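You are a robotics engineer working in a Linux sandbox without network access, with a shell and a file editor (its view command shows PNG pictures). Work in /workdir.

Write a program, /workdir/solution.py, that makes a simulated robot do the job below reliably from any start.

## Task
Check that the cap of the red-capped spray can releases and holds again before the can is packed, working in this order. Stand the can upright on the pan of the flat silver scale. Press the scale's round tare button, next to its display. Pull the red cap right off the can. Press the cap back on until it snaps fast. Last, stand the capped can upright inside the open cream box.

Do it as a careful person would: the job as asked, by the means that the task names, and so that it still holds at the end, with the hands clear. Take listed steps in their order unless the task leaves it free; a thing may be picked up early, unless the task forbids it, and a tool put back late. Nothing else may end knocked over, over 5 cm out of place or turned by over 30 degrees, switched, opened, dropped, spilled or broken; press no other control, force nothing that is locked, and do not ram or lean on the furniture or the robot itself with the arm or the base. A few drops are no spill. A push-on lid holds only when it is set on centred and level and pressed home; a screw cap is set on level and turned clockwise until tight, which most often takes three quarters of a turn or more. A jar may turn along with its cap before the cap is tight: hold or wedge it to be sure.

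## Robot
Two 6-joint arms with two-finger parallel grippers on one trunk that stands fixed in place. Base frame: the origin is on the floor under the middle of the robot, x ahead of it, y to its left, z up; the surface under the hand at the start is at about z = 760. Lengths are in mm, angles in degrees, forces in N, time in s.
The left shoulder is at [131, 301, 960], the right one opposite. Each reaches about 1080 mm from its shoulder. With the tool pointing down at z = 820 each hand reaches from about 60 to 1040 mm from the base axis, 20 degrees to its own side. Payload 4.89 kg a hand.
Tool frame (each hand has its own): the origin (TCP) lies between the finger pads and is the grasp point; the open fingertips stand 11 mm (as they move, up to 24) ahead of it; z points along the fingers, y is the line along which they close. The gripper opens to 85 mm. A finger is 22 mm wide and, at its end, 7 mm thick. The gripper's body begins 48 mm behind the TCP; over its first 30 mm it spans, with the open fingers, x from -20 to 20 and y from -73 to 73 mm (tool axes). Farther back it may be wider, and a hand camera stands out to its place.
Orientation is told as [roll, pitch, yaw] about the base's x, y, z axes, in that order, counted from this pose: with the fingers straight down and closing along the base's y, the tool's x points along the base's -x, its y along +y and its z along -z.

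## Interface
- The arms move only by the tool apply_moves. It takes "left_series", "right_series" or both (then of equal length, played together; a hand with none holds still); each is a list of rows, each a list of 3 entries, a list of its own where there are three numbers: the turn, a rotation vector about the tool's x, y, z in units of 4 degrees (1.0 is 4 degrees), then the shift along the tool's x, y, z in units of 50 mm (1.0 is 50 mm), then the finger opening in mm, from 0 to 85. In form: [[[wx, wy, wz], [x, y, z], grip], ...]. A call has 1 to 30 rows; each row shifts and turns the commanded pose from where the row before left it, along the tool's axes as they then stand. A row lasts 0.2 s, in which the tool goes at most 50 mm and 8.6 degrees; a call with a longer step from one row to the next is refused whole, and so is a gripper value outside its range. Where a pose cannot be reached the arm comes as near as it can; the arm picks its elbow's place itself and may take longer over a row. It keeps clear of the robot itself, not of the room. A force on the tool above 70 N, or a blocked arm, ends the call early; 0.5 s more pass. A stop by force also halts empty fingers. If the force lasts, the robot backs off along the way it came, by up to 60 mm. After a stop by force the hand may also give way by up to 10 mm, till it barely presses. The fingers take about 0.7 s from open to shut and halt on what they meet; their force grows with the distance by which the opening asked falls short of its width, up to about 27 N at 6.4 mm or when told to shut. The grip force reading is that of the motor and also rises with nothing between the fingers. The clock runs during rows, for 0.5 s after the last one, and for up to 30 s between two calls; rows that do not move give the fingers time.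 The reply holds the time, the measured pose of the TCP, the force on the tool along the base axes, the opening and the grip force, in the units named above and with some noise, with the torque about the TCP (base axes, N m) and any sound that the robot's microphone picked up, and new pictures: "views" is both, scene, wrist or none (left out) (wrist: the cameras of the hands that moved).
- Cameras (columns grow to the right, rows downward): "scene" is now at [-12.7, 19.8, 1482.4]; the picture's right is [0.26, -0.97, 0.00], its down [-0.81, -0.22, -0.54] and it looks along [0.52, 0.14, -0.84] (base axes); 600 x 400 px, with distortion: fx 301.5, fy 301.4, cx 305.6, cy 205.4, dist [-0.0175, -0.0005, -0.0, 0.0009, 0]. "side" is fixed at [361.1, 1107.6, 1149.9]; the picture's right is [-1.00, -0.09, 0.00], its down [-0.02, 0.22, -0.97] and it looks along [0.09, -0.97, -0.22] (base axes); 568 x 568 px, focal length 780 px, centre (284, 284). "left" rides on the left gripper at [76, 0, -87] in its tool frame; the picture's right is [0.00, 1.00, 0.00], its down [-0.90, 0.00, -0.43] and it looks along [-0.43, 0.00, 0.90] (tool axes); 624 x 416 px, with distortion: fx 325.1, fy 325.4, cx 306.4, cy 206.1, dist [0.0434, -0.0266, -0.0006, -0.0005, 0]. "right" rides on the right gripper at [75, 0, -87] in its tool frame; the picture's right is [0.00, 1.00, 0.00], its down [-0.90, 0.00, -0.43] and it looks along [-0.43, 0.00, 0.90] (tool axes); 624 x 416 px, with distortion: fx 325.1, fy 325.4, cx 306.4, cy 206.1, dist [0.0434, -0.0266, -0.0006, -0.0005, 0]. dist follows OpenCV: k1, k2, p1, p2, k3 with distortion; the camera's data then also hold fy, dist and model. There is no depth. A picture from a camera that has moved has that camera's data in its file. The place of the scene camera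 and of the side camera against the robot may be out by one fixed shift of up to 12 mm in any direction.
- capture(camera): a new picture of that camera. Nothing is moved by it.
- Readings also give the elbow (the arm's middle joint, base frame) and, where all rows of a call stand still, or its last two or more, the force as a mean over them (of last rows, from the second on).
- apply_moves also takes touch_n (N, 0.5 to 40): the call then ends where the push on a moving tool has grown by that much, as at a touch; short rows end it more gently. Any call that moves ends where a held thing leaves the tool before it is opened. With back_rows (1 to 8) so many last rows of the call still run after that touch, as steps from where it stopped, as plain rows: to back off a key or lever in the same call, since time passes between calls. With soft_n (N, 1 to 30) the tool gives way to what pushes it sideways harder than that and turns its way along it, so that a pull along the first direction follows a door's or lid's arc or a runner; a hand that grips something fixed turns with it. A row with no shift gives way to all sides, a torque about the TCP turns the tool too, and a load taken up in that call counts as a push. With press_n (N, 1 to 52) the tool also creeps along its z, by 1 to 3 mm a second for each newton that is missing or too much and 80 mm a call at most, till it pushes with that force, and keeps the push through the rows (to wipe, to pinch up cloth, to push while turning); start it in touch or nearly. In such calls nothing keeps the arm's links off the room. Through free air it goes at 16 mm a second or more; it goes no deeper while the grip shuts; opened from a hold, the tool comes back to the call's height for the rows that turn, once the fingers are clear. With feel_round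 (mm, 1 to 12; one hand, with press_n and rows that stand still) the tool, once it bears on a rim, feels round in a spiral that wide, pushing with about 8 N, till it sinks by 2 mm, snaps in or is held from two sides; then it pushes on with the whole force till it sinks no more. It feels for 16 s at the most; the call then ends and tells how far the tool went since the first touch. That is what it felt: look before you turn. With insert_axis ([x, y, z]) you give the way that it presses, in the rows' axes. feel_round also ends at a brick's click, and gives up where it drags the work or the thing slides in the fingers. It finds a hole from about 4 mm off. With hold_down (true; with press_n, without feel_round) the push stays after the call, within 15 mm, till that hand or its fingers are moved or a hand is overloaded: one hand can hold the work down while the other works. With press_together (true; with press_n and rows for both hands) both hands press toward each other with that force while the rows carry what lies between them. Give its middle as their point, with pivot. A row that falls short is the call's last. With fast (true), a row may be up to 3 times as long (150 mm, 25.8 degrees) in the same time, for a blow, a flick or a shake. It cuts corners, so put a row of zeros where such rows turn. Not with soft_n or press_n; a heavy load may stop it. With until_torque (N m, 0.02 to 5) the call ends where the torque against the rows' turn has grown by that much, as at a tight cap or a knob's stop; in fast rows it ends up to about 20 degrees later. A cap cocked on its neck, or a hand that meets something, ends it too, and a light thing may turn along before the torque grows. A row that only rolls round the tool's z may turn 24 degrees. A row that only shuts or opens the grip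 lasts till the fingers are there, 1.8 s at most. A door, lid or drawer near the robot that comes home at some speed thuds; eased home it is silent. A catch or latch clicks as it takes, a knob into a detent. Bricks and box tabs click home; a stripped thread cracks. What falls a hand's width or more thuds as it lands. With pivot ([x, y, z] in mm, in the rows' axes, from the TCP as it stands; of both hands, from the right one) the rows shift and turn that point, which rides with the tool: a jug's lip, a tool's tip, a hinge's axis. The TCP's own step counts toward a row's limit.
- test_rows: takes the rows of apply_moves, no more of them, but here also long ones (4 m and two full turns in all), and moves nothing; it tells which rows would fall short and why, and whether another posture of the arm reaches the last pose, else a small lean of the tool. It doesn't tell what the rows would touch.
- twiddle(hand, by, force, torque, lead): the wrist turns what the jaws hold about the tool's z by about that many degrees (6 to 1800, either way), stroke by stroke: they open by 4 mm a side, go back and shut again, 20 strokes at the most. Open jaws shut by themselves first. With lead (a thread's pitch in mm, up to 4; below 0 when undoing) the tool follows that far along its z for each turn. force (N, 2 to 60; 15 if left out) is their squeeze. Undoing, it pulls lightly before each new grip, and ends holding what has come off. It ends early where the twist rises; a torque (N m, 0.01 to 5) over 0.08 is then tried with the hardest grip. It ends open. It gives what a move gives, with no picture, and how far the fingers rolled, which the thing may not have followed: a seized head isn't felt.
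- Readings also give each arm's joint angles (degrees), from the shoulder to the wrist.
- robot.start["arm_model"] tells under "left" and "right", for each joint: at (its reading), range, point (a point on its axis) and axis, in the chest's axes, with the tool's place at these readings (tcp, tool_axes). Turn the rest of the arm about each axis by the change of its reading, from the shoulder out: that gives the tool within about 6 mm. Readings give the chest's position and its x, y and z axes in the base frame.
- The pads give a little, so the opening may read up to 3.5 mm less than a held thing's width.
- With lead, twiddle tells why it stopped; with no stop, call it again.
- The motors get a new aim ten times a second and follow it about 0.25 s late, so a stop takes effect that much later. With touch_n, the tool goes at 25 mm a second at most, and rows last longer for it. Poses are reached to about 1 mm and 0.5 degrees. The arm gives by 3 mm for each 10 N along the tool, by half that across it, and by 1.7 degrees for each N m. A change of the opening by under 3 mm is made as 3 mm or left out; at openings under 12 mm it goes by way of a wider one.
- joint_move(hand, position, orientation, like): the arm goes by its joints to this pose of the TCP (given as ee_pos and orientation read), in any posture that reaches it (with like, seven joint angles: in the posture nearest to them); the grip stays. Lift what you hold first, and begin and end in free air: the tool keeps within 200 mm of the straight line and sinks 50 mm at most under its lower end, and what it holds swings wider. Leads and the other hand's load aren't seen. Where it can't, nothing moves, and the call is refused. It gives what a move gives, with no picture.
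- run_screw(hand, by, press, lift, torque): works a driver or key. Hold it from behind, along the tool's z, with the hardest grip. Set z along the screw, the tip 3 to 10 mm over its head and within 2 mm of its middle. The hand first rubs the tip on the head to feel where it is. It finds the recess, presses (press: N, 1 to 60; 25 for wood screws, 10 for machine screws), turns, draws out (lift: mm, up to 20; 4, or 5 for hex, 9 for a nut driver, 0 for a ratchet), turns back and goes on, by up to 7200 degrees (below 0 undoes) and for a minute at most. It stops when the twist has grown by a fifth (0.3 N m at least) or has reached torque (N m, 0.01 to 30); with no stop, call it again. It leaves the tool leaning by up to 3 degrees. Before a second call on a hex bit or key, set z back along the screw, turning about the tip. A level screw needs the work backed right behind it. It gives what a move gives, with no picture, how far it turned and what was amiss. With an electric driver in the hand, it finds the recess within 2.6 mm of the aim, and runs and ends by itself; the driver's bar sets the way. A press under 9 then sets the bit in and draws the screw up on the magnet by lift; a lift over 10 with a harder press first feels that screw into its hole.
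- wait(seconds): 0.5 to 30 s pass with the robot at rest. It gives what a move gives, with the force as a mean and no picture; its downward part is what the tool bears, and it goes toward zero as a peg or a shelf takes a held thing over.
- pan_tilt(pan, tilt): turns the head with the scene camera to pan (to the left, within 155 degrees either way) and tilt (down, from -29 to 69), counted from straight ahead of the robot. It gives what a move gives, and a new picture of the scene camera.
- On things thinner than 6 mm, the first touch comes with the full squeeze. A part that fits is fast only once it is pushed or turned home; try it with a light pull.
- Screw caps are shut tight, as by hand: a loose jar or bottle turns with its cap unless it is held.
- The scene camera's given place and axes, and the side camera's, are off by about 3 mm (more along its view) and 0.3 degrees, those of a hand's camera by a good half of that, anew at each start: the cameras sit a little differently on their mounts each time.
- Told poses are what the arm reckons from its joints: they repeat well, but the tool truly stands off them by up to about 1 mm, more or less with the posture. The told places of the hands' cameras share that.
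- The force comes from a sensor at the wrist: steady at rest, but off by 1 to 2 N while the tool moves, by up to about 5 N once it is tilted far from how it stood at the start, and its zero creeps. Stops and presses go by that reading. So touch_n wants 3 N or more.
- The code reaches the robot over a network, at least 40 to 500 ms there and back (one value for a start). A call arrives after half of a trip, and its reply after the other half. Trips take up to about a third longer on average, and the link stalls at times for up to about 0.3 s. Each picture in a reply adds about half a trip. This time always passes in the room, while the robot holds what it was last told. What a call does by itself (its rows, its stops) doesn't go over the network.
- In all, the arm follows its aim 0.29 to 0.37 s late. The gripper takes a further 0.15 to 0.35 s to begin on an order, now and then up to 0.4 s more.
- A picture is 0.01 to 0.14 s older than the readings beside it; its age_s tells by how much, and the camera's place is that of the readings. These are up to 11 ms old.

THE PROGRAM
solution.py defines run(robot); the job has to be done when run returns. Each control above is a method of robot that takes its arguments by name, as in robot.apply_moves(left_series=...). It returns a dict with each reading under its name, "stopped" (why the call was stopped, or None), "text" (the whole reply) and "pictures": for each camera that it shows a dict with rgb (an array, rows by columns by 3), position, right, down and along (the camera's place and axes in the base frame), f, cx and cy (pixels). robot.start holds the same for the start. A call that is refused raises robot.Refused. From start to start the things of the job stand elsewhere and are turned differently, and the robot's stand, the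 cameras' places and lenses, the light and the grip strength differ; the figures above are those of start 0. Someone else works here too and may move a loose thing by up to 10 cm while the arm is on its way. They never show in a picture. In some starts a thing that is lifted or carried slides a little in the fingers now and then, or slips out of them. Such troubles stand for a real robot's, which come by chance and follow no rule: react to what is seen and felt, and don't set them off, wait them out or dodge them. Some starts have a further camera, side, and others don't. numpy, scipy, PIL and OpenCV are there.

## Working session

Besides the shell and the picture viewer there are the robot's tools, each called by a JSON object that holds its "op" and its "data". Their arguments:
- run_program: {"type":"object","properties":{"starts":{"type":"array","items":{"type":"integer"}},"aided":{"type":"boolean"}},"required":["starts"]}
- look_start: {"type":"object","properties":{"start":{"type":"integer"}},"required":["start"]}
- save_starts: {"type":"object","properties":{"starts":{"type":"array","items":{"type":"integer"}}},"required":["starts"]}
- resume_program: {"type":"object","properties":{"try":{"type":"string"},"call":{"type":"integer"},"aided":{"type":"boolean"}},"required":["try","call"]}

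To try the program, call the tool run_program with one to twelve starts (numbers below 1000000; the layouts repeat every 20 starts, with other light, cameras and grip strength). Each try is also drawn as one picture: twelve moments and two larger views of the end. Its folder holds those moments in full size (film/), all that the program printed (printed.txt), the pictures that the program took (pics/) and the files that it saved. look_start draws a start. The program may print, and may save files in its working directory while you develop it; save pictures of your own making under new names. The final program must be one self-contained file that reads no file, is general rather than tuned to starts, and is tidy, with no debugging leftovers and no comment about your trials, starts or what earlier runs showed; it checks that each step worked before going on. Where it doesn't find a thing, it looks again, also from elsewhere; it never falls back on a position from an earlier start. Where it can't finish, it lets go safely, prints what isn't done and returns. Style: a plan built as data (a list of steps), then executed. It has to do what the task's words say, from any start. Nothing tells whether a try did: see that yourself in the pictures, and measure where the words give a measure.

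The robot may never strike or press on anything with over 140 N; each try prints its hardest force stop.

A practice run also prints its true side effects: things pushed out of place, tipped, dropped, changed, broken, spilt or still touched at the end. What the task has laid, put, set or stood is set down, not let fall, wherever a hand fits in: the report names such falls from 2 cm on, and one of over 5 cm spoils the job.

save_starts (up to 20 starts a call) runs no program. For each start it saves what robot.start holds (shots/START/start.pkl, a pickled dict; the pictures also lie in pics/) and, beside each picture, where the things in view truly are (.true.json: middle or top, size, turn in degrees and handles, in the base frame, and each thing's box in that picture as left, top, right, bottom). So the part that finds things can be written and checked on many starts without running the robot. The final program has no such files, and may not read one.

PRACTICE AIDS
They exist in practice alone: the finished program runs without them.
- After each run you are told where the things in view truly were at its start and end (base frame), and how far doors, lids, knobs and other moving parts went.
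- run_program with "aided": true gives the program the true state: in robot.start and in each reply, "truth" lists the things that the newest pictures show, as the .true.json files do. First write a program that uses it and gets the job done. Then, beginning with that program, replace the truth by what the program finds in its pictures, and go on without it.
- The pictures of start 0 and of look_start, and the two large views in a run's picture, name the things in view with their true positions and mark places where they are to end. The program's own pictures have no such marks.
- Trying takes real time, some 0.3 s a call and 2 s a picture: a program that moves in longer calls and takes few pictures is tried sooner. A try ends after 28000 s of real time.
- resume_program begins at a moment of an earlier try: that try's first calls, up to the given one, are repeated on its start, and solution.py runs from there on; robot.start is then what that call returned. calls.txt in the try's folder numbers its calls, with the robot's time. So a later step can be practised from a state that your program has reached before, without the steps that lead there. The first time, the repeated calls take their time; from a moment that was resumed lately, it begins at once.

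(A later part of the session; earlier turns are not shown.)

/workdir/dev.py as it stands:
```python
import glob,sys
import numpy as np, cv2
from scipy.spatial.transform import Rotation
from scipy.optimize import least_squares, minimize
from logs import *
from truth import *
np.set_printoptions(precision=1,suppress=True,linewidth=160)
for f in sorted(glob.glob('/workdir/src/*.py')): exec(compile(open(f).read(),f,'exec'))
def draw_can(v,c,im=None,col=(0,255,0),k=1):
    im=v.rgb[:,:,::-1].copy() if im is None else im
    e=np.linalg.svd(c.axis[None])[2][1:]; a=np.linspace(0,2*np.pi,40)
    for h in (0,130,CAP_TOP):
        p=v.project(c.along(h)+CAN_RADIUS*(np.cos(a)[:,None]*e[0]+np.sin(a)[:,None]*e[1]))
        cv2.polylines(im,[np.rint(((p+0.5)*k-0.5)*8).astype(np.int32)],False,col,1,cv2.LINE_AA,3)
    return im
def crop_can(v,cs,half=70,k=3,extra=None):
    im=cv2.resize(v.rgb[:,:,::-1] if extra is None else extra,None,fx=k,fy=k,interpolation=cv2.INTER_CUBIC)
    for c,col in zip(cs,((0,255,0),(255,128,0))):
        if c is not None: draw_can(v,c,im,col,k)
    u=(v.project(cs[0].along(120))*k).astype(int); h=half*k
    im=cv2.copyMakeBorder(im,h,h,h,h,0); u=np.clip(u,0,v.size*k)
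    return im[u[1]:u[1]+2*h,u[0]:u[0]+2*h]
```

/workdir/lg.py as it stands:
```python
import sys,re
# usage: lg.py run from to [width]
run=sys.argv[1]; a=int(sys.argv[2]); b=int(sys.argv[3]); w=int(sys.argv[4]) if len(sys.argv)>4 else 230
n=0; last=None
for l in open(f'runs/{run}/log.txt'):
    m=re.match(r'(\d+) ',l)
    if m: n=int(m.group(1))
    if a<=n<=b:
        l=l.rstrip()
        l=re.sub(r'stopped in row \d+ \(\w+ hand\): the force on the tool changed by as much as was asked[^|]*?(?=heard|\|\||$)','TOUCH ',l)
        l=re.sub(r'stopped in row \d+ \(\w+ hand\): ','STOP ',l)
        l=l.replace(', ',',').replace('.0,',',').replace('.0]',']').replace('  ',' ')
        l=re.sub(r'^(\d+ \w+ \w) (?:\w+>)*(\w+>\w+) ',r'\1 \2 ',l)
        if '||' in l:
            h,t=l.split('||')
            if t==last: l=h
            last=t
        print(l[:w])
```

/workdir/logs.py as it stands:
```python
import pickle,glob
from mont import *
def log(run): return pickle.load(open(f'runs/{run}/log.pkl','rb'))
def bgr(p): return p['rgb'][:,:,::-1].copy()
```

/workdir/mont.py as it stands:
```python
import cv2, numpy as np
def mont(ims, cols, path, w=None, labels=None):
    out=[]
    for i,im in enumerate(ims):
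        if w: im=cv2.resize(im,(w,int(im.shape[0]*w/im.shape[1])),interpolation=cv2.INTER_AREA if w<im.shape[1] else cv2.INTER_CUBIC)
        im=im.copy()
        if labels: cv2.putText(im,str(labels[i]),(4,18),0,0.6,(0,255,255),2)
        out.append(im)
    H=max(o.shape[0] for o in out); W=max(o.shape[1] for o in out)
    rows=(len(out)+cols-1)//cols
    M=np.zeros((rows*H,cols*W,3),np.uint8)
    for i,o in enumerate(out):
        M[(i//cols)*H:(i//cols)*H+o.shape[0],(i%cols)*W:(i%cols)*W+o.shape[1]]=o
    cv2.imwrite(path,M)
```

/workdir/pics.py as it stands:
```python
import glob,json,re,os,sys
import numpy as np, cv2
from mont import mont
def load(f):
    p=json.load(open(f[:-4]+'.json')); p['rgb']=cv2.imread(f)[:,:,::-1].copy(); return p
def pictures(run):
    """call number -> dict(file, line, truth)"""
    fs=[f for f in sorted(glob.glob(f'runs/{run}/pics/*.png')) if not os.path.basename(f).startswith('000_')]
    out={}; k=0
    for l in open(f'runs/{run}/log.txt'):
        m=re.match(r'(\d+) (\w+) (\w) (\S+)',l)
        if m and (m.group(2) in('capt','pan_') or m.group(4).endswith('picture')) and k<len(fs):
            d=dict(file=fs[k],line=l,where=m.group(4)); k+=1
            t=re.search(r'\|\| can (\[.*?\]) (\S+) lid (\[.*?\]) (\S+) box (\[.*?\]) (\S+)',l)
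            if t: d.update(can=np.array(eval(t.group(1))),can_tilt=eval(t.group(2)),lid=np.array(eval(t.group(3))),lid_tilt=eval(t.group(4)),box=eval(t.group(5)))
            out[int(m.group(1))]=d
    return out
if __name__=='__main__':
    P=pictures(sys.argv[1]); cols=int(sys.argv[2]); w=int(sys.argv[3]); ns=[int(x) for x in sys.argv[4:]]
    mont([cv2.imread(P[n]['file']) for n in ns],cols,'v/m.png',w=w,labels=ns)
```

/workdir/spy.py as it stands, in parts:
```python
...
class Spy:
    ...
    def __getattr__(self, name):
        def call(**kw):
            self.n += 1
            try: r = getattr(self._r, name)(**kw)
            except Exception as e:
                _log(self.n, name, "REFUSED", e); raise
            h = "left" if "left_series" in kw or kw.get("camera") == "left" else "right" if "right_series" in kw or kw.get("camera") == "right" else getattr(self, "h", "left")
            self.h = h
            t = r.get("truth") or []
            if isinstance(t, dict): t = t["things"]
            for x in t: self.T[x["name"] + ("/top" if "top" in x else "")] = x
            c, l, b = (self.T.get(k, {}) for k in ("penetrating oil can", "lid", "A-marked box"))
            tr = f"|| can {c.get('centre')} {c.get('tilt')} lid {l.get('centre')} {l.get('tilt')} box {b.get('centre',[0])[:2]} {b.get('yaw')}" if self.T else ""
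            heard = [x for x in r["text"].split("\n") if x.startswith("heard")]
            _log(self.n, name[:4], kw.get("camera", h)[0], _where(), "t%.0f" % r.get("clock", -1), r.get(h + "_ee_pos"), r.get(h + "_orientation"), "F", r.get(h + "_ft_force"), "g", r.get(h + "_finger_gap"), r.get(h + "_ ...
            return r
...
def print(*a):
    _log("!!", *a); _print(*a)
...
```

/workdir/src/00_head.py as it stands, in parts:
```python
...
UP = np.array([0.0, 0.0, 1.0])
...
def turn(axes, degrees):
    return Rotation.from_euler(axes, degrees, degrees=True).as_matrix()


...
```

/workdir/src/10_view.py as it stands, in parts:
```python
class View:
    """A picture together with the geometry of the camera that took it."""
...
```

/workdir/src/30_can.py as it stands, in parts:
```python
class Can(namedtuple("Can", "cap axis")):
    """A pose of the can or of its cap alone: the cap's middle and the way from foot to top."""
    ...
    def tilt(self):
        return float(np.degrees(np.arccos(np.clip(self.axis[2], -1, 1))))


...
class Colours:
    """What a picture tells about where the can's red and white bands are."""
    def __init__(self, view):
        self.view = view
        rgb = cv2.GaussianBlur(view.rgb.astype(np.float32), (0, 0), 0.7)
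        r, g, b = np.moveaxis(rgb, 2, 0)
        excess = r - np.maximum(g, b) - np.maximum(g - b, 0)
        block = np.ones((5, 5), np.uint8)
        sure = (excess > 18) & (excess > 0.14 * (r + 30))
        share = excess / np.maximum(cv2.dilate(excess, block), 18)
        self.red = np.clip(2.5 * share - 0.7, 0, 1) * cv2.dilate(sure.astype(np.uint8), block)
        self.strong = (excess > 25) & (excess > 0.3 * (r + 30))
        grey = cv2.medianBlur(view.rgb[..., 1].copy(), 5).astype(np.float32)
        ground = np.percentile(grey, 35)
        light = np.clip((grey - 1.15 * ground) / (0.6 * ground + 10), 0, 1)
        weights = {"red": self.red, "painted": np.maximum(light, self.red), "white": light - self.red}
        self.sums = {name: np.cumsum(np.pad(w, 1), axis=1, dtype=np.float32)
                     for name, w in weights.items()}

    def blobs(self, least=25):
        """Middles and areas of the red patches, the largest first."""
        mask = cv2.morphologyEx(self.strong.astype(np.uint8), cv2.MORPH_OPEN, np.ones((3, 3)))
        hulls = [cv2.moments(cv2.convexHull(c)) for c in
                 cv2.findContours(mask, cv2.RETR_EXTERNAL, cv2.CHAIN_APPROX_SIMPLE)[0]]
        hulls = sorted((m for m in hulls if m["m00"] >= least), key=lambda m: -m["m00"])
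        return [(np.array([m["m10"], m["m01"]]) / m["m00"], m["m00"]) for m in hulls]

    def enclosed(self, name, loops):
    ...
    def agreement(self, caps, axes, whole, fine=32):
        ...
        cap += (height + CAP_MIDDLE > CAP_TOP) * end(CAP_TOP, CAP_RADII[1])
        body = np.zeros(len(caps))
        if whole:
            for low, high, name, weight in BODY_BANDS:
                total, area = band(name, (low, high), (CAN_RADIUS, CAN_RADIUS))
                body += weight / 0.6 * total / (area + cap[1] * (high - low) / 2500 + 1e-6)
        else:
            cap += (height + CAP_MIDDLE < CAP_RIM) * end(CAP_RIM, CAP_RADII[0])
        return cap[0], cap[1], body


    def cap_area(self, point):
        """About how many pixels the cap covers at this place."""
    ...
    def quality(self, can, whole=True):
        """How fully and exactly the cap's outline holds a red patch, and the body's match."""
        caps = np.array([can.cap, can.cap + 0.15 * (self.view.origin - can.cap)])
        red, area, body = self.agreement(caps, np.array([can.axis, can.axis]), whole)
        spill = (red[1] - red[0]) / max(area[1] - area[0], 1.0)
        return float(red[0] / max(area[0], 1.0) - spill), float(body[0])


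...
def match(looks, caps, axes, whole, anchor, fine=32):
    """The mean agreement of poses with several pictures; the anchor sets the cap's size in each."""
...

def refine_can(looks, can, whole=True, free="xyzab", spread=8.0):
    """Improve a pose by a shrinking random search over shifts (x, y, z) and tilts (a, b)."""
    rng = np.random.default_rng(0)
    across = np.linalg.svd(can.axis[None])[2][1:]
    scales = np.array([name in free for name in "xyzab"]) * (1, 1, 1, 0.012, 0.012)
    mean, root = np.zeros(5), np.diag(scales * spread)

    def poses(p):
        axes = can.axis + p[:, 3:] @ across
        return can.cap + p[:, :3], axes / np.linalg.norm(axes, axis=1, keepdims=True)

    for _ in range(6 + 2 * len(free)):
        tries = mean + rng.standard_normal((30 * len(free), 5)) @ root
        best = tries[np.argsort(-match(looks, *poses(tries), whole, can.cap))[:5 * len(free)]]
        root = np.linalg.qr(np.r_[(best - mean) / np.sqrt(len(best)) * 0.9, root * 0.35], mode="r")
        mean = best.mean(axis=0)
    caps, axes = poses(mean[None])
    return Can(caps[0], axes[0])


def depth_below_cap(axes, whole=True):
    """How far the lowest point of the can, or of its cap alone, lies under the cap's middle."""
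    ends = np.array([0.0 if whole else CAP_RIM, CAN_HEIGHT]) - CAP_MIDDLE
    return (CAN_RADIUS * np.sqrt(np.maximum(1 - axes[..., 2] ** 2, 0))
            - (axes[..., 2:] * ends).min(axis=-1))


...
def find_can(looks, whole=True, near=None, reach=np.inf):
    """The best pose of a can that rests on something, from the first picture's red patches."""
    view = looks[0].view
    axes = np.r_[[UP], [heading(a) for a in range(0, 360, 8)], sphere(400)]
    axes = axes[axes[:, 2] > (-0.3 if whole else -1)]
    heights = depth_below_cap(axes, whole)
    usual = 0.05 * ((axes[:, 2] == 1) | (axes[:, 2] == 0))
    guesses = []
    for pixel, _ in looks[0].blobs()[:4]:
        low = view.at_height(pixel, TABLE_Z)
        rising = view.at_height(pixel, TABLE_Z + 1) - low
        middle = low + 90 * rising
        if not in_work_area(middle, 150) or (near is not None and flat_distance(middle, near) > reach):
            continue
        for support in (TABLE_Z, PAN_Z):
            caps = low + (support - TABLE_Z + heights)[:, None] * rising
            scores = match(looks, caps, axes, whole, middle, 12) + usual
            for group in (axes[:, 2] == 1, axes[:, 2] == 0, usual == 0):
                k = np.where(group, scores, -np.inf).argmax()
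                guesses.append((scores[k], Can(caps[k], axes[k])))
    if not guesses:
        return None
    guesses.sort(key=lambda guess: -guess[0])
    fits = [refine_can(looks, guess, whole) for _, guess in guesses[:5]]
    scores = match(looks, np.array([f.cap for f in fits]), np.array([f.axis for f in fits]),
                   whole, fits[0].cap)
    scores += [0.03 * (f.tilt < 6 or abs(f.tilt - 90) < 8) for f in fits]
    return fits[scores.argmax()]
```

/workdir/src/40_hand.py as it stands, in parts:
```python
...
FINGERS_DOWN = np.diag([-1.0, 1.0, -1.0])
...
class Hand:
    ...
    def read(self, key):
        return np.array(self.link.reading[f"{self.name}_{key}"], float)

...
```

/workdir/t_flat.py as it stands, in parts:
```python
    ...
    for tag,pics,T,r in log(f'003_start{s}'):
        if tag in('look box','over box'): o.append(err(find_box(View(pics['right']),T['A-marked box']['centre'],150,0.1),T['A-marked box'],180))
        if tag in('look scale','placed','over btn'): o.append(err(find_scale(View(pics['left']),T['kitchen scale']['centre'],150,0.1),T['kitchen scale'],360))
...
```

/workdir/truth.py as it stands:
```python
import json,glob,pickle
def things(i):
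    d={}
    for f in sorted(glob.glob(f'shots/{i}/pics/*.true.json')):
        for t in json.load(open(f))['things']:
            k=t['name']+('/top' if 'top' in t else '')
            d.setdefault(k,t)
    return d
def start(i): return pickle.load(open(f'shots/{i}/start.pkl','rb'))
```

View /workdir/v/m.png

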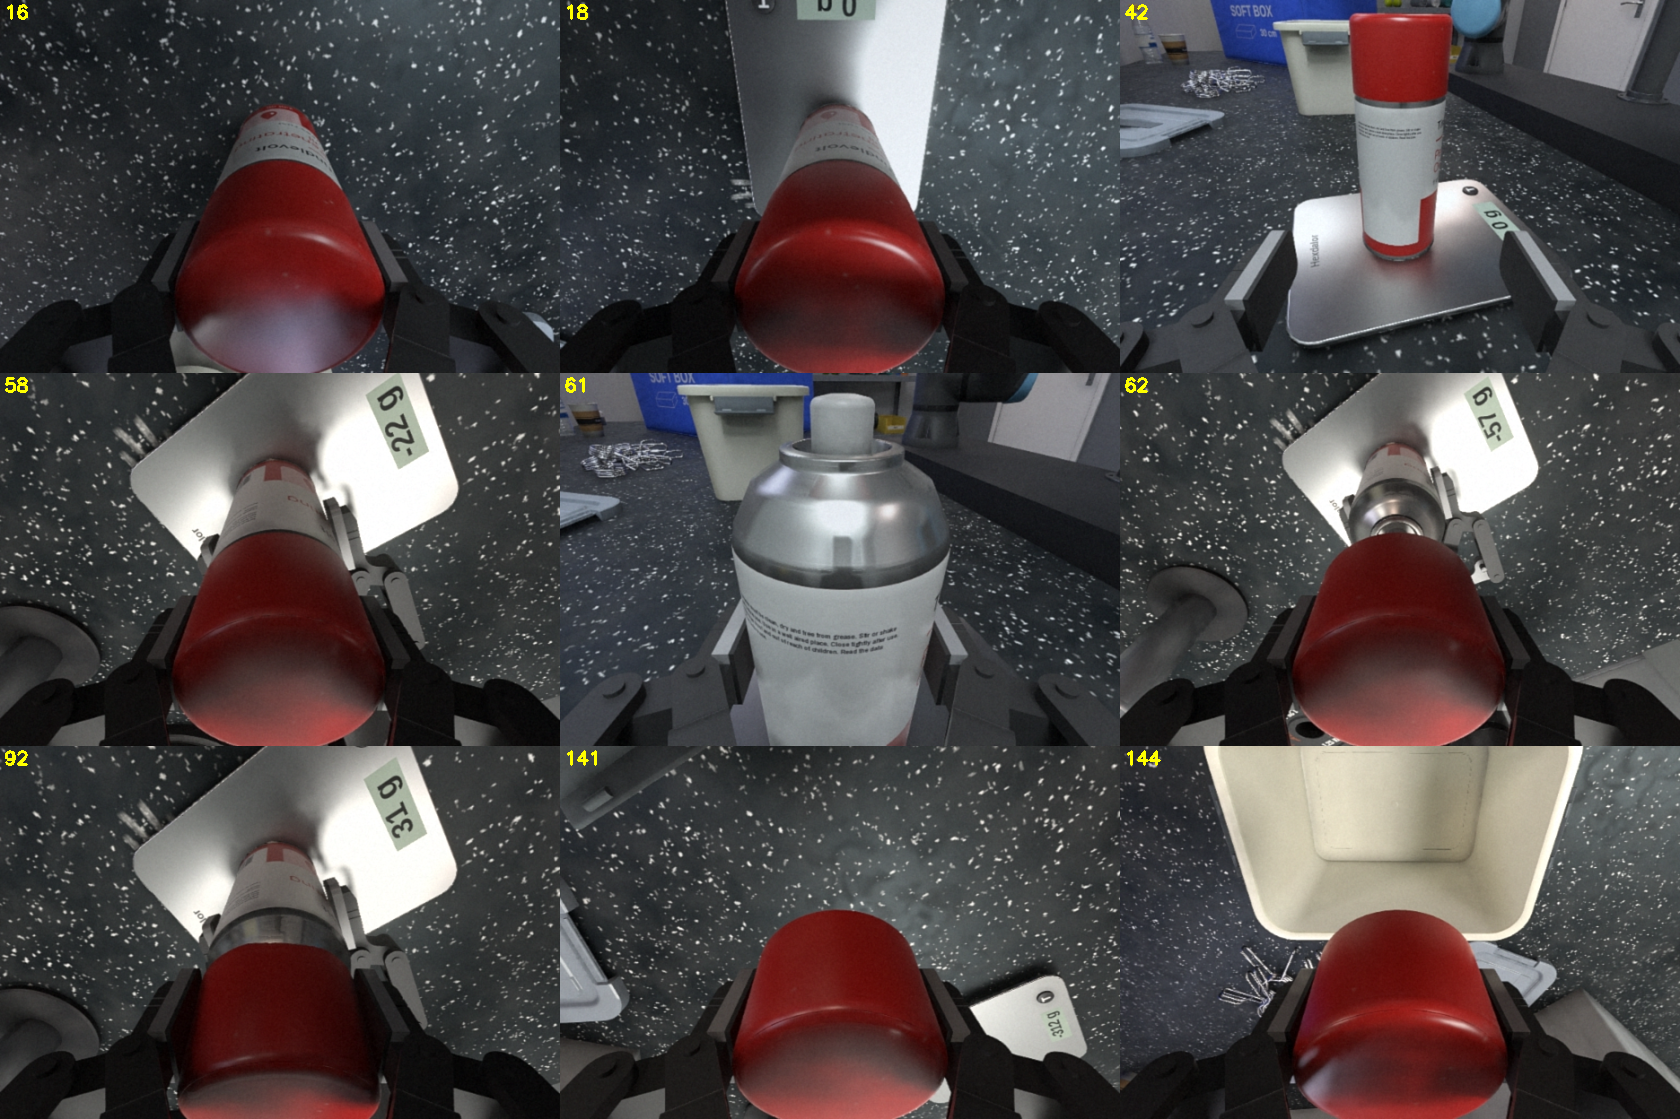

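```bash
cd /workdir && python3 lg.py 005_start1 0 150 190 | grep -v "picture>picture" | sed 's/ F \[/ F[/' | awk 'NR>4'
```

```text
2 appl r park>travel t7 [429.7,-550.2,1150] [0.3,-0.2,0] F[-0.4,0.4,0.3] g 85.2 0.1 
3 appl l look_at_scale>travel t9 [412.8,316.4,1029.6] [-0.2,-0.1,0] F[0.6,-0.7,0] g 85.2 0.0 
   = find_scale Flat(500.5,322.2,0.0 s0.99)
5 appl l locate_can>travel t14 [380,-70.2,1078] [-0.4,0.2,-110.1] F[-0.1,0.6,0.8] g 85.2 0.0 
7 appl l locate_can>travel t15 [268.5,-28,1079.6] [0.2,0.2,-110.5] F[0.2,0.5,0.7] g 85.2 0.0 
   = find_can Can[305,-102,912.3] ax[0.02,0.01,1] [[0.95,0.7],[0.94,0.81]]
   = refine_can xy Can[304.4,-102.8,913] ax[0,0,1] [[0.89,0.7],[0.93,0.74]]
9 appl l pick>travel t19 [304.3,-102.8,1030.4] [0,-0.1,-65.1] F[-0.5,0.7,0.7] g 85.2 0.2 
10 appl l pick>travel t20 [304,-103.2,984.9] [-0.1,0,-64.8] F[0.4,0.5,1.1] g 85.2 0.0 
   = refine_can xy Can[305.8,-101.5,913] ax[0,0,1] [[0.93,0.46]]
12 appl l pick>descend t24 [304.4,-103.2,909.9] [-0.1,0,-65.2] F[0.6,0.9,0.1] g 85.2 0.1 
   = refine_can xy Can[305.8,-101.4,913] ax[0,0,1] [[0.77,0.53]]
14 appl l close_on>set_fingers t27 [304.7,-103.1,910.2] [-0.1,0,-65.2] F[0.9,1.1,0] g 65.2 25.6 || can [304,-101,841] 0 lid [303,-102,913] 1 box [552,-168] 6.0
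15 appl l stand_on_pan>hold_at t28 [303,-104.6,953.3] [-0.1,0,-64.7] F[-0.3,1.1,-3.5] g 65.2 25.2 || can [303,-103,884] 0 lid [302,-103,956] 0 box [552,-168] 6.0
   = refine_can Can[302.7,-102.9,953.8] ax[-0.01,0.01,1] [[0.84,0.53]]
17 appl l stand_on_pan>hold_at t35 [520.4,320.9,956.2] [0,0.7,-0.2] F[-0.3,0.5,-2.3] g 65.2 25.1 || can [518,321,887] 1 lid [519,320,959] 1 box [552,-168] 6.0
   = refine_can Can[518.3,322.3,958.1] ax[-0,-0.01,1] [[0.91,0.38]]
19 appl l set_down>hold_at t37 [520.3,318.4,939] [0,0.7,0.3] F[0.6,0.6,-3.1] g 64.8 25.7 || can [518,318,870] 1 lid [519,318,942] 1 box [552,-168] 6.0
20 appl l set_down>hold_at t40 [520.8,318.4,928.5] [0.1,0.7,0.3] F[-0.6,1,-2.6] g 64.8 25.3 TOUCH || can [519,319,859] 1 lid [519,318,931] 1 box [552,-168] 6.0
21 appl l set_down>set_fingers t41 [520.7,318.4,928.5] [0,0.7,0.3] F[-0.5,0.6,0] g 85.2 0.1 || can [517,319,859] 0 lid [517,319,931] 0 box [552,-168] 6.0
22 appl l set_down>withdraw t43 [520.7,318.3,1030.4] [0.1,0.6,0.3] F[0.2,0.7,-0.5] g 85.2 0.1 
23 appl l locate_can>travel t44 [474.6,392.3,1080.1] [-0.3,-0.1,-12.5] F[0.3,0.9,0] g 85.2 0.0 
25 appl l locate_can>travel t46 [449,273.9,1079] [0.6,0.2,-12.4] F[0.1,0.5,0.4] g 85.2 0.1 
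   = find_can Can[517.9,320.9,930.8] ax[-0.02,0.01,1] [[0.96,0.48],[0.96,0.71]]
   = refine_can xy Can[519,320.6,931] ax[0,0,1] [[0.94,0.46],[0.94,0.67]]
27 appl l press_tare>travel t50 [415.7,266.9,1030.2] [-0.5,0.2,0.3] F[-0.3,0.2,0.8] g 0.0 19.3 
28 appl l press_tare>travel t52 [414.5,266.8,850.9] [0,0.1,-0.1] F[-0.1,0.2,0.8] g 0.0 19.2 
   = find_button [414.1,267.6,781]
30 appl l press_tare t54 [414.5,267.7,812.1] [0,0,-0.1] F[-0.3,0.6,0.7] g 0.0 18.7 
31 appl l press_tare t58 [415.5,267.6,803] [0,0.1,0.4] F[-0.2,0.4,3.4] g 0.0 15.9 TOUCH heard: click 
32 appl l press_tare t59 [414.2,267.9,849.4] [0,-0.1,-0.1] F[0.3,0.4,0.2] g 0.0 19.0 
33 wait l press_tare t63 [414.5,267.9,849.5] [0,-0.1,-0.1] F[0.4,0.5,-0.1] g 0.0 18.6 
   = shows_zero True
35 appl l travel>withdraw t65 [413.8,266.3,1030.1] [0,-0.1,-0.2] F[-0.3,1,-0.6] g 0.0 19.0 
36 appl l locate_can>travel t67 [475.1,391.7,1080.2] [0.3,-0.2,-12] F[-0.4,0.4,0.1] g 85.2 0.0 
38 appl l locate_can>travel t69 [450,274.2,1080.8] [0,0.3,-12] F[0.4,0.9,0.1] g 85.2 0.0 
   = find_can Can[518.2,321,930.2] ax[-0.02,0.01,1] [[0.96,0.43],[0.96,0.73]]
   = refine_can xy Can[518.5,320.7,931] ax[0,0,1] [[0.95,0.42],[0.95,0.68]]
40 appl l hold_body>travel t75 [552.3,445.4,1029.6] [0.1,85.2,75] F[2.2,1.7,3.1] g 85.2 0.1 
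41 appl l hold_body>travel t77 [552.7,445.7,871.2] [-3.4,85.2,71.4] F[1.2,2.6,3.6] g 84.8 0.1 
   = refine_can xy Can[515.7,319.4,931] ax[0,0,1] [[0.86,0.92]]
43 appl l pull_cap>hold_body t80 [518.2,320,860.1] [3.6,84.8,78.8] F[1.5,1.8,3] g 84.8 0.1 
44 appl l close_on>set_fingers t82 [518.1,320.2,860.1] [3.1,84.8,78.3] F[1.4,1.1,3.5] g 65.2 25.4 || can [518,319,859] 0 lid [518,319,931] 0 box [552,-168] 6.0
45 appl r hold_cap>travel t87 [517.8,321.2,1029.3] [0,-9,58.4] F[-0.2,-0.7,0.8] g 85.2 0.0 
46 appl r hold_cap>travel t88 [519.4,320.6,1003.2] [0,-9,58.4] F[-0.3,-0.2,0.7] g 85.2 0.1 
   = refine_can xy Can[516.9,316.1,931] ax[0,0,1] [[0.92,0.66]]
48 appl r hold_cap>descend t92 [516.9,316.4,928] [0,-9,57.9] F[-0.2,0,1] g 85.2 0.0 
49 wait r hold_cap>steady_force t94 [516.9,316.4,928.2] [0,-9.1,57.9] F[-0.2,-0.1,0.7] g 85.2 0.1 
50 appl r close_on>set_fingers t96 [516.6,316.5,928.4] [0.2,-9.3,57.9] F[-0.2,1.5,2.6] g 66.0 25.4 
51 wait r ease>steady_force t98 [516.6,316.5,928.4] [0.2,-9.3,57.8] F[-0.5,1.2,3.3] g 66.0 25.6 
52 appl r hold_cap>ease t99 [516.5,316.5,928.4] [0.2,-9.3,57.8] F[-0.2,0.5,1] g 66.0 24.9 
53 wait r ease>steady_force t101 [516.5,316.5,928.4] [0.2,-9.2,57.8] F[-0.1,0.6,0.4] g 66.0 25.8 
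   = refine_can Can[516.7,315.2,930.4] ax[-0.02,-0.02,1] [[0.95,0]]
55 appl r pull_cap t103 [516.4,316.3,929.5] [0.2,-9.2,57.9] F[0.4,1.1,-9.6] g 66.0 25.5 || can [518,319,860] 0 lid [518,319,932] 0 box [552,-168] 6.0
56 appl r pull_cap t104 [516.6,316.9,935.6] [0.2,-9.3,57.8] F[-0.3,-0.1,0.1] g 66.0 26.5 heard: pop || can [518,319,859] 0 lid [518,319,938] 0 box [552,-168] 6.0
57 appl r pull_cap t107 [516.3,316.4,1003.4] [-0.2,-9.2,58.3] F[-0.1,0,0.4] g 66.0 25.6 || can [518,319,859] 0 lid [518,319,1006] 0 box [552,-168] 6.0
   = refine_can Can[516.8,315.4,1004.9] ax[-0.03,-0.03,1] [[0.96,0]]
60 appl r press_cap>hold_at t110 [517.9,318.9,943.4] [0,-7.2,58.3] F[-0.5,0.1,0.6] g 66.0 25.2 || can [518,319,859] 0 lid [519,321,946] 2 box [552,-168] 6.0
61 appl r press_cap>hold_at t114 [518.1,319.3,930.5] [-0.2,-6.7,58.3] F[0.1,0.2,1.7] g 66.0 25.3 TOUCH || can [518,319,859] 0 lid [520,322,933] 2 box [552,-168] 6.0
62 appl r press_cap t115 [518.3,319.3,930.2] [0.2,-6.7,58.2] F[-1.2,-0.6,6.3] g 66.0 25.8 
63 appl r press_cap t117 [518.3,319.1,930] [0.2,-6.8,58.2] F[-1.3,-1.2,11.5] g 66.0 26.3 || can [518,319,859] 0 lid [520,322,932] 2 box [552,-168] 6.0
64 appl r press_cap t118 [517.8,319,928.9] [0.2,-6.8,58.3] F[-2.3,-2.2,14.2] g 66.0 26.3 || can [518,319,859] 0 lid [519,321,931] 2 box [552,-168] 6.0
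65 appl r press_cap t120 [517.8,319.3,923.4] [0.2,-6.7,58.3] F[-0.8,-0.4,9.9] g 65.5 25.2 || can [518,319,859] 0 lid [518,319,932] 0 box [552,-168] 6.0
66 appl r press_cap t122 [517.8,319.3,923.2] [0.2,-6.8,58.2] F[-1.8,-2.1,15.2] g 65.5 25.7 
67 appl r press_cap t123 [517.9,319.7,921.7] [0.2,-6.9,58.1] F[-1.3,-2.1,17.4] g 65.5 25.7 
68 appl r press_cap t125 [518,319.7,921.6] [0.1,-6.9,58.1] F[-2.7,-2.6,21.2] g 65.5 25.9 
69 appl r press_cap t126 [518.1,319.8,920.6] [0.1,-7.1,58.1] F[-2.2,-0.5,25.8] g 65.5 26.2 heard: snap || can [518,319,859] 0 lid [518,319,931] 0 box [552,-168] 6.0
70 appl r press_cap t128 [518.2,319.9,920.8] [0.1,-6.8,58.2] F[0.2,-0.2,2.9] g 65.5 25.9 
71 appl r press_cap>set_fingers t130 [518.1,320.1,919.8] [0.1,-6.8,58.2] F[-0.3,-0.2,1.2] g 85.2 0.1 
72 appl r hold_cap>descend t131 [518,320,928.5] [0.1,-6.8,58.2] F[-0.4,-0.2,-0.2] g 85.2 0.0 
73 wait r hold_cap>steady_force t132 [518,320,928.3] [0.1,-6.8,58.2] F[-0.5,-0.2,-0.2] g 85.2 0.0 
74 appl r close_on>set_fingers t134 [518,319.7,928.6] [-0.1,-6.6,58.2] F[-0.6,-0.9,0.4] g 65.5 25.6 
75 wait r ease>steady_force t136 [518,319.7,928.6] [-0.1,-6.6,58.2] F[-0.1,-0.7,0.2] g 65.5 25.1 
76 appl l press_cap>set_fingers t138 [517.9,319.9,860.2] [1.7,84.7,76.9] F[1.6,2.3,3.3] g 85.2 0.0 
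77 appl r press_cap t139 [518.2,320.6,937.1] [-0.1,-6.5,58.2] F[-0.4,0.1,-3.2] g 65.5 25.4 || can [518,320,867] 0 lid [518,320,939] 0 box [552,-168] 6.0
78 wait r press_cap>steady_force t140 [518.3,320.7,937.6] [-0.1,-6.6,58.2] F[-0.4,0.2,-3.1] g 65.5 25.4 || can [518,320,868] 0 lid [518,320,940] 0 box [552,-168] 6.0
79 appl r press_cap t143 [518.5,321.4,929.1] [0.3,-6.4,58.7] F[-0.5,0,-0.8] g 65.5 25.8 TOUCH || can [518,321,859] 0 lid [518,321,931] 1 box [552,-168] 6.0
80 appl l press_cap>withdraw t145 [551.9,445.9,871.5] [0.2,85,75] F[2.1,0.7,3] g 85.2 0.0 || can [518,321,859] 1 lid [518,321,931] 1 box [552,-168] 6.0
81 appl l press_cap>withdraw t147 [552.4,445.8,1030] [-1,85,74.5] F[1.4,1.6,2.7] g 85.2 0.2 
82 appl r press_cap>set_fingers t148 [518.5,321.4,929.1] [0.3,-6.3,58.7] F[-0.8,-0.1,0.7] g 85.2 0.1 || can [517,321,859] 0 lid [517,321,931] 0 box [552,-168] 6.0
83 appl r press_cap>withdraw t150 [517.9,320.5,1029.6] [-0.1,-6.6,58.7] F[-0.6,0.1,0] g 85.2 0.1 
84 appl l park>travel t154 [430,549.4,1150.5] [0.2,-0.2,-0.1] F[-0.7,0.6,-0.1] g 85.2 0.1 
85 appl r look_at_box>travel t158 [474.2,-219.3,1196.1] [0.2,-0.4,25.6] F[-0.3,-0.3,-0.3] g 85.2 0.1 
   = find_box Flat(546.3,-171.2,6.4 s0.81)
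87 appl r locate_can>travel t161 [435.4,302.6,1078.3] [0,0.2,58.1] F[-0.4,-0.2,0] g 85.2 0.0 
89 appl r locate_can>travel t163 [539.7,240.3,1080.1] [0.2,0.1,58.1] F[-0.3,0.4,0.1] g 85.2 0.1 
   = find_can Can[515.5,316.8,930] ax[-0,-0.01,1] [[0.96,0.71],[0.96,0.69]]
   = refine_can xy Can[515.6,317.3,931] ax[0,0,1] [[0.94,0.68],[0.94,0.7]]
91 appl r pick>travel t166 [515,316.9,1029.5] [0,-8.6,58.7] F[-0.2,0.5,0.6] g 85.2 0.0 
92 appl r pick>travel t167 [515.5,316.9,1003.7] [0,-8.7,58.2] F[-0.5,0.4,0.6] g 85.2 0.0 
   = refine_can xy Can[516.3,317.9,931] ax[0,0,1] [[0.92,0.69]]
94 appl r pick>descend t172 [516,317.2,927.3] [0,-8.7,58.2] F[-0.7,-0.2,0.8] g 85.2 0.1 
   = refine_can xy Can[516.5,318,931] ax[0,0,1] [[0.93,0.68]]
96 appl r close_on>set_fingers t174 [516,317.6,927.9] [0,-8.7,58.2] F[-0.4,0,0.7] g 65.5 25.9 || can [518,320,859] 0 lid [518,320,931] 0 box [552,-168] 6.0
97 appl r pack>hold_at t175 [515.1,317.3,951.9] [0,-8.6,58.2] F[-0.7,0.3,0] g 65.5 24.9 || can [516,320,859] 1 lid [517,320,931] 1 box [552,-168] 6.0
98 appl r pack>hold_at t181 [534.1,35.2,952.9] [0,-8.7,58.2] F[0.1,0.3,0] g 65.5 26.5 || can [535,39,860] 1 lid [536,38,932] 1 box [552,-168] 6.0
   = refine_can Can[535.3,35.2,931.4] ax[0.01,-0.02,1] [[0.93,0.67]]
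100 appl r pack>hold_at t185 [534.8,35.3,1141.6] [-0.2,-8.3,58.6] F[-0.8,0.3,-3] g 65.5 25.3 || can [536,38,1049] 0 lid [537,38,1121] 0 box [552,-168] 6.0
101 appl r pack>hold_at t189 [547.1,-171.4,1141.8] [0.1,-7.7,96.3] F[-0.9,0.8,-2.9] g 65.5 25.4 || can [546,-169,1049] 1 lid [547,-168,1121] 1 box [552,-168] 6.0
   = refine_can Can[547.3,-172.1,1120.5] ax[0.02,0,1] [[0.94,0.73]]
   = find_box Flat(549.5,-172.8,6.6 s0.36)
103 appl r pack>hold_at t190 [551.4,-171.8,1141.3] [0,-8.1,96.3] F[-1.3,0.6,-3] g 65.5 25.2 || can [550,-169,1048] 1 lid [551,-169,1121] 1 box [552,-168] 6.0
104 appl r set_down>hold_at t199 [551.5,-172.3,947.7] [0.2,-7.8,96.7] F[-0.5,0.2,-2] g 65.5 25.5 || can [550,-170,855] 1 lid [551,-169,927] 1 box [552,-168] 6.0
105 appl r set_down>hold_at t202 [551.4,-172.1,937.2] [0.2,-7.8,96.7] F[-0.1,-0.7,-2.5] g 65.5 25.3 TOUCH || can [550,-170,845] 1 lid [551,-169,917] 1 box [552,-168] 6.0
106 appl r set_down>set_fingers t203 [551.4,-172.1,937.3] [0.2,-7.8,96.7] F[-0.3,-0.2,0.6] g 85.2 0.1 || can [549,-171,844] 0 lid [549,-171,916] 0 box [552,-168] 6.0
107 appl r set_down>withdraw t204 [550.2,-172,1030] [-0.4,-7.7,96.7] F[-0.2,0,-0.3] g 85.2 0.1 
108 appl r locate_can>travel t207 [466.1,-148.8,1080.8] [0.2,0.2,26.6] F[0.3,-0.1,0.1] g 85.2 0.0 
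110 appl r locate_can>travel t209 [519.7,-255.8,1079.7] [0.1,-0.2,26.6] F[-0.2,0.1,-0.5] g 85.2 0.1 
   = find_can Can[546.6,-174.2,915.2] ax[-0.01,-0,1] [[0.95,0.58],[0.96,0.75]]
   = refine_can xy Can[547.4,-174,916] ax[0,0,1] [[0.93,0.58],[0.93,0.73]]
112 appl r look_at_box>travel t213 [467.8,-213.9,1196.9] [-0.2,-0.1,27.1] F[0.4,-0.7,-0.5] g 85.2 0.0 
   = find_box Flat(546.1,-171.5,6.5 s0.81)
114 appl r park>travel t215 [428.5,-549.7,1149.7] [0.3,-0.1,-0.1] F[-0.4,0.4,-0.3] g 85.2 0.0 
!! Done: the capped can stands in the box.
```

```bash
cd /workdir && cat t_can.py
```

```text
from dev import *
import time
def tcap(T): 
    c=np.array(T['penetrating oil can']['centre']); l=np.array(T['lid']['centre']) if 'lid' in T else c+72*UP
    return l,(l-c)/np.linalg.norm(l-c)
def err(c,T,v=None):
    if c is None: return 'NONE'
    l,u=tcap(T); d=c.cap-l
    return '%4.1f %4.1f %4.1f a%.1f'%(*d,np.degrees(np.arccos(np.clip(u@c.axis,-1,1))))+(' q%.2f %.2f'%v.quality(c) if v else '')
if __name__=='__main__':
  for i in range(20):
    s=start(i); T=things(i); v=Colours(View(s['pictures']['scene']))
    t=time.time()
    c=find_can([v])
    print(i,err(c,T,v),'%.1fs'%(time.time()-t),end=' || ' if i%2==0 else '\n')
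  for s in (0,2,3,4):
    o=[]
    for tag,pics,T,r in log(f'003_start{s}'):
        if tag in('look can','look can2','over cap','side','packed','placed'):
            v=Colours(View(pics['right' if tag in('over cap','packed') else 'left']))
            c=find_can([v]); o.append(tag[-4:]+' '+err(c,T,v))
    print(s,' | '.join(o))
```

```bash
cd /workdir && python3 - <<'E'
s=open('src/30_can.py').read()
s=s.replace('''        self.strong = (excess > 25) & (excess > 0.3 * (r + 30))
''','''        strong = ((excess > 25) & (excess > 0.3 * (r + 30))).astype(np.uint8)
        strong = cv2.morphologyEx(strong, cv2.MORPH_OPEN, np.ones((3, 3)))
        self.hulls = [cv2.convexHull(outline) for outline in
                      cv2.findContours(strong, cv2.RETR_EXTERNAL, cv2.CHAIN_APPROX_SIMPLE)[0]]
        # Glare and fingers hide parts of the cap: what a red patch encloses counts as undecided.
        doubt = np.zeros_like(self.red)
        for hull in self.hulls:
            cv2.fillConvexPoly(doubt, hull, 0.55)
        self.red = np.maximum(self.red, cv2.erode(doubt, block))
''')
s=s.replace('''        mask = cv2.morphologyEx(self.strong.astype(np.uint8), cv2.MORPH_OPEN, np.ones((3, 3)))
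        hulls = [cv2.moments(cv2.convexHull(c)) for c in
                 cv2.findContours(mask, cv2.RETR_EXTERNAL, cv2.CHAIN_APPROX_SIMPLE)[0]]
        hulls = sorted((m for m in hulls if m["m00"] >= least), key=lambda m: -m["m00"])
        return [(np.array([m["m10"], m["m01"]]) / m["m00"], m["m00"]) for m in hulls]
''','''        moments = sorted(map(cv2.moments, self.hulls), key=lambda m: -m["m00"])
        return [np.array([m["m10"], m["m01"]]) / m["m00"] for m in moments if m["m00"] >= least]
''').replace('"""Middles and areas of the red patches','"""The middles of the red patches').replace("for pixel, _ in looks[0].blobs()[:4]","for pixel in looks[0].blobs()[:4]")
a=s.index('def refine_can('); b=s.index('def depth_below_cap')
s=s[:a]+'''def refine_can(looks, can, whole=True, shifts=np.eye(3), tilts=None, spread=8.0):
    """Improve a pose by a shrinking random search over the given ways to shift and to tilt."""
    rng = np.random.default_rng(0)
    tilts = np.linalg.svd(can.axis[None])[2][1:] if tilts is None else np.reshape(tilts, (-1, 3))
    count = len(shifts) + len(tilts)
    mean, root = np.zeros(count), np.eye(count) * spread

    def poses(p):
        axes = can.axis + 0.012 * p[:, len(shifts):] @ tilts
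        return can.cap + p[:, :len(shifts)] @ shifts, axes / np.linalg.norm(axes, axis=1, keepdims=True)

    for _ in range(6 + 2 * count):
        tries = mean + rng.standard_normal((30 * count, count)) @ root
        best = tries[np.argsort(-match(looks, *poses(tries), whole, can.cap))[:5 * count]]
        root = np.linalg.qr(np.r_[(best - mean) / np.sqrt(len(best)) * 0.9, root * 0.35], mode="r")
        mean = best.mean(axis=0)
    caps, axes = poses(mean[None])
    return Can(caps[0], axes[0])


def shift_can(looks, can):
    """Improve the place of a resting can without lifting or tilting it."""
    return refine_can(looks, can, shifts=np.eye(3)[:2], tilts=(), spread=4.0)


'''+s[b:]
s=s.replace("        return cap[0], cap[1], body\n\n\n","        return cap[0], cap[1], body\n\n")
open('src/30_can.py','w').write(s)
E
cat > t_held.py <<'E'
from dev import *
from pics import pictures, load
def fit(p,tcp,ax,guess,whole):
    look=Colours(View(p))
    c=refine_can([look],guess,whole,tilts=np.cross(ax[:,1],guess.axis),spread=5.0)
    return c,look
def report(tag,p,tcp,ori,lid,axis,whole,off=0):
    ax=turn('xyz',ori)@FINGERS_DOWN
    guess=Can(np.array(tcp)+3*UP,UP)
    c,look=fit(p,tcp,ax,guess,whole)
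    d=(c.cap-lid)@ax
    t=np.degrees(np.arctan2(c.axis@ax[:,0],-c.axis@ax[:,2])-np.arctan2(axis@ax[:,0],-axis@ax[:,2]))
    print('%-14s d %5.1f %5.1f %5.1f  tilt %5.1f  q %.2f %.2f'%(tag,*d,t,*look.quality(c,whole)))
for s in (0,2,3,4):
    for tag,pics,T,r in log(f'003_start{s}'):
        for h in pics:
            if h in('left','right') and 60<r.get(h+'_finger_gap',0)<70 and tag in('lift','carry','shut','off','over box'):
                c=np.array(T['penetrating oil can']['centre']); l=np.array(T['lid']['centre']); 
                whole=tag not in('shut','off')
                u=(l-c)/np.linalg.norm(l-c) if whole else UP
                report(f'{s} {h[0]} {tag}',pics[h],r[h+'_ee_pos'],r[h+'_orientation'],l,u,whole)
for run,ns in (('005_start7',[(16,1),(18,1),(58,0),(62,0),(92,0),(141,0),(144,0)]),('005_start1',[(16,1),(18,1),(54,0),(59,0),(99,1),(102,1)])):
    P=pictures(run); L={int(l.split()[0]):l for l in open(f'runs/{run}/log.txt') if l[0].isdigit()}
    import re
    for n,w in ns:
        h=L[n].split()[2]; k=n-1
        while L[k].split()[2]!=h or 'None None' in L[k]: k-=1
        v=[eval(x) for x in re.findall(r'\[[^\]]*\]',L[k])[:2]]
        d=P[n]; u=(d['lid']-d['can'])/np.linalg.norm(d['lid']-d['can']) if w else UP
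        report(f'{run[-1]} {n} lt{d["lid_tilt"]}',load(d['file']),v[0],v[1],d['lid'],u,bool(w))
E
python3 t_held.py; python3 t_can.py
```

```text
0 l lift       d   3.6   2.5   3.1  tilt   0.5  q 0.83 0.54
0 l carry      d   3.9   1.3   1.6  tilt   0.9  q 0.87 0.41
0 r shut       d   1.7   2.2  -1.1  tilt   1.9  q 0.95 0.00
0 r off        d   1.2   2.2  -1.5  tilt   1.9  q 0.95 0.00
0 r lift       d   0.3   1.6   4.1  tilt   0.2  q 0.68 0.69
0 r over box   d  -3.4   1.5  13.1  tilt  -0.5  q 0.61 0.80
2 l lift       d  -3.5   0.4   7.0  tilt   0.2  q 0.81 0.64
2 l carry      d  -1.5  -0.5   4.4  tilt   0.5  q 0.95 0.56
2 r shut       d   3.6   1.1  -2.8  tilt   1.2  q 0.95 0.00
2 r off        d   3.5   1.1  -3.0  tilt   2.4  q 0.94 0.00
2 r lift       d   2.9   1.5  -3.0  tilt   1.1  q 0.95 0.70
2 r over box   d   2.8  -0.1  -2.2  tilt   0.9  q 0.93 0.73
3 l lift       d   1.2   1.8   0.7  tilt   0.7  q 0.92 0.61
3 l carry      d   1.5   2.2   1.8  tilt   0.5  q 0.95 0.56
3 r shut       d   1.6  -0.8  -3.0  tilt   1.3  q 0.94 0.00
3 r off        d   1.9  -0.4  -2.5  tilt   2.0  q 0.92 0.00
3 r lift       d   1.2  -0.8  -2.5  tilt   0.5  q 0.91 0.71
3 r over box   d   2.2  -0.9  -3.6  tilt   1.1  q 0.95 0.73
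4 l lift       d  -2.3   0.1   5.6  tilt   0.3  q 0.83 0.62
4 l carry      d  -0.7  -0.2   3.2  tilt   0.6  q 0.87 0.53
4 r shut       d   3.3  -2.4  -6.6  tilt   1.5  q 0.95 0.00
4 r off        d   2.6  -2.6  -6.5  tilt   3.1  q 0.96 0.00
4 r lift       d   2.8  -2.3  -5.7  tilt   1.0  q 0.92 0.71
4 r over box   d   1.7  -1.6  -5.8  tilt   0.9  q 0.95 0.71
7 16 lt0       d  -6.7   0.7  16.2  tilt   0.2  q 0.53 0.64
7 18 lt0       d  -0.6   0.6   0.1  tilt   0.6  q 0.94 0.42
7 58 lt0       d   0.8  -0.3  -4.1  tilt   3.8  q 0.96 0.00
7 62 lt0       d  -0.2   0.5  -4.1  tilt   1.9  q 0.96 0.00
7 92 lt12      d  -1.4   0.4  -3.0  tilt -23.4  q 0.87 0.00
7 141 lt4      d   0.1   0.5  -5.2  tilt  -3.4  q 0.95 0.00
7 144 lt1      d  -0.9   1.0  -4.5  tilt  -2.6  q 0.94 0.00
1 16 lt0       d  -0.5   0.8   1.6  tilt   0.3  q 0.89 0.53
1 18 lt1       d   0.5   2.4   0.8  tilt   1.1  q 0.93 0.38
1 54 lt0       d   3.9  -0.9   0.1  tilt   1.6  q 0.95 0.00
1 59 lt0       d   3.9  -0.9   0.6  tilt   2.7  q 0.96 0.00
1 99 lt1       d   3.1   0.2   0.1  tilt   0.4  q 0.91 0.65
1 102 lt1      d   3.6   1.1   0.4  tilt   1.1  q 0.89 0.70
0 -2.1  6.4 -6.7 a1.1 q0.89 0.77 1.0s || 1 -4.3 -7.1  6.8 a1.5 q0.88 0.39 0.9s
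2  1.5 -4.1  0.0 a1.3 q0.86 0.53 0.9s || 3 -0.1 -7.5  8.3 a1.9 q0.88 0.73 1.0s
4  4.4 -3.9  0.0 a1.1 q0.88 0.66 1.0s || 5  7.7  5.8 -9.0 a0.7 q0.86 0.42 1.0s
6 -1.1 -5.6 -3.6 a0.6 q0.89 0.79 0.8s || 7 10.1  3.2  3.2 a2.1 q0.86 0.63 0.9s
8  4.8  0.3  9.7 a2.1 q0.89 0.26 0.9s || 9  3.7  2.1 -4.4 a0.5 q0.88 0.70 0.8s
10  5.0 -10.2 -1.2 a1.6 q0.89 0.76 0.9s || 11  3.1 -2.6  2.1 a2.1 q0.86 0.59 1.0s
12 11.7  5.6 -13.9 a0.1 q0.85 0.72 0.9s || 13 13.5 -11.7 -9.7 a0.4 q0.90 0.44 1.0s
14 -11.1 10.0 -1.8 a1.8 q0.87 0.44 0.9s || 15  9.1  5.9  4.0 a1.6 q0.84 0.35 0.9s
16 10.5  2.3 -4.3 a1.2 q0.87 0.70 0.8s || 17 10.1 -6.4 -4.9 a1.5 q0.87 0.58 1.0s
18  3.9  5.5  0.8 a0.5 q0.86 0.55 0.9s || 19  4.6 -10.2  1.8 a2.8 q0.88 0.68 0.9s
0  can -3.9  3.6  1.0 a2.6 q0.94 0.28 | can2 -2.9  3.0 -0.4 a1.3 q0.95 0.41 | aced -0.2  1.5 -4.0 a12.0 q0.91 0.40 | side -0.5  2.6  4.8 a2.2 q0.98 0.92 |  cap -1.7  0.2 -0.7 a0.1 q0.87 0.65 | cked -2.5  0.7  0.7 a1.9 q0.95 0.49
2  can  1.1 -0.5 -2.9 a1.4 q0.96 0.34 | can2  1.6 -0.9 -4.9 a0.5 q0.95 0.63 | aced  2.0  0.0 -4.8 a0.8 q0.95 0.39 | side  1.3 -0.3 -1.1 a1.8 q0.93 0.92 |  cap -2.9 -1.9  1.6 a1.0 q0.94 0.70 | cked -2.7 -0.3  2.2 a1.1 q0.95 0.60
3  can -0.9  0.7  0.1 a0.9 q0.95 0.51 | can2  0.2  1.2 -0.7 a0.7 q0.96 0.62 | aced -1.6  1.1 -0.2 a0.8 q0.97 0.53 | side -2.2  0.8  0.1 a2.1 q1.00 0.94 |  cap  0.6 -1.6  1.5 a0.6 q0.91 0.72 | cked -0.1 -1.8  3.1 a2.1 q0.95 0.46
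4  can  0.5 -0.5  0.3 a1.4 q0.95 0.42 | can2  0.6 -0.6 -0.2 a0.7 q0.97 0.48 | aced  0.6 -0.4 -0.7 a0.8 q0.97 0.45 | side -0.0  0.1 -1.8 a2.2 q0.97 0.93 |  cap  0.1 -4.5  5.2 a0.6 q0.96 0.69 | cked -1.8 -2.3  4.7 a1.1 q0.96 0.39
```

```bash
cd /workdir && cat > t_mask.py <<'E'
from dev import *
from pics import pictures, load
P=pictures('005_start7'); ps=[load(P[16]['file'])]
for s,t,h in((0,'over box','right'),(2,'lift','left'),(4,'lift','left')):
    ps+=[[p[h] for tag,p,T,r in log(f'003_start{s}') if tag==t and h in p][0]]
ims=[]
for p in ps: ims.append(bgr(p))
for p in ps: ims.append(cv2.cvtColor((Colours(View(p)).red*255).astype(np.uint8),8))
mont(ims,4,'v/m.png',w=440)
E
python3 t_mask.py
```

```text
(no output)
```

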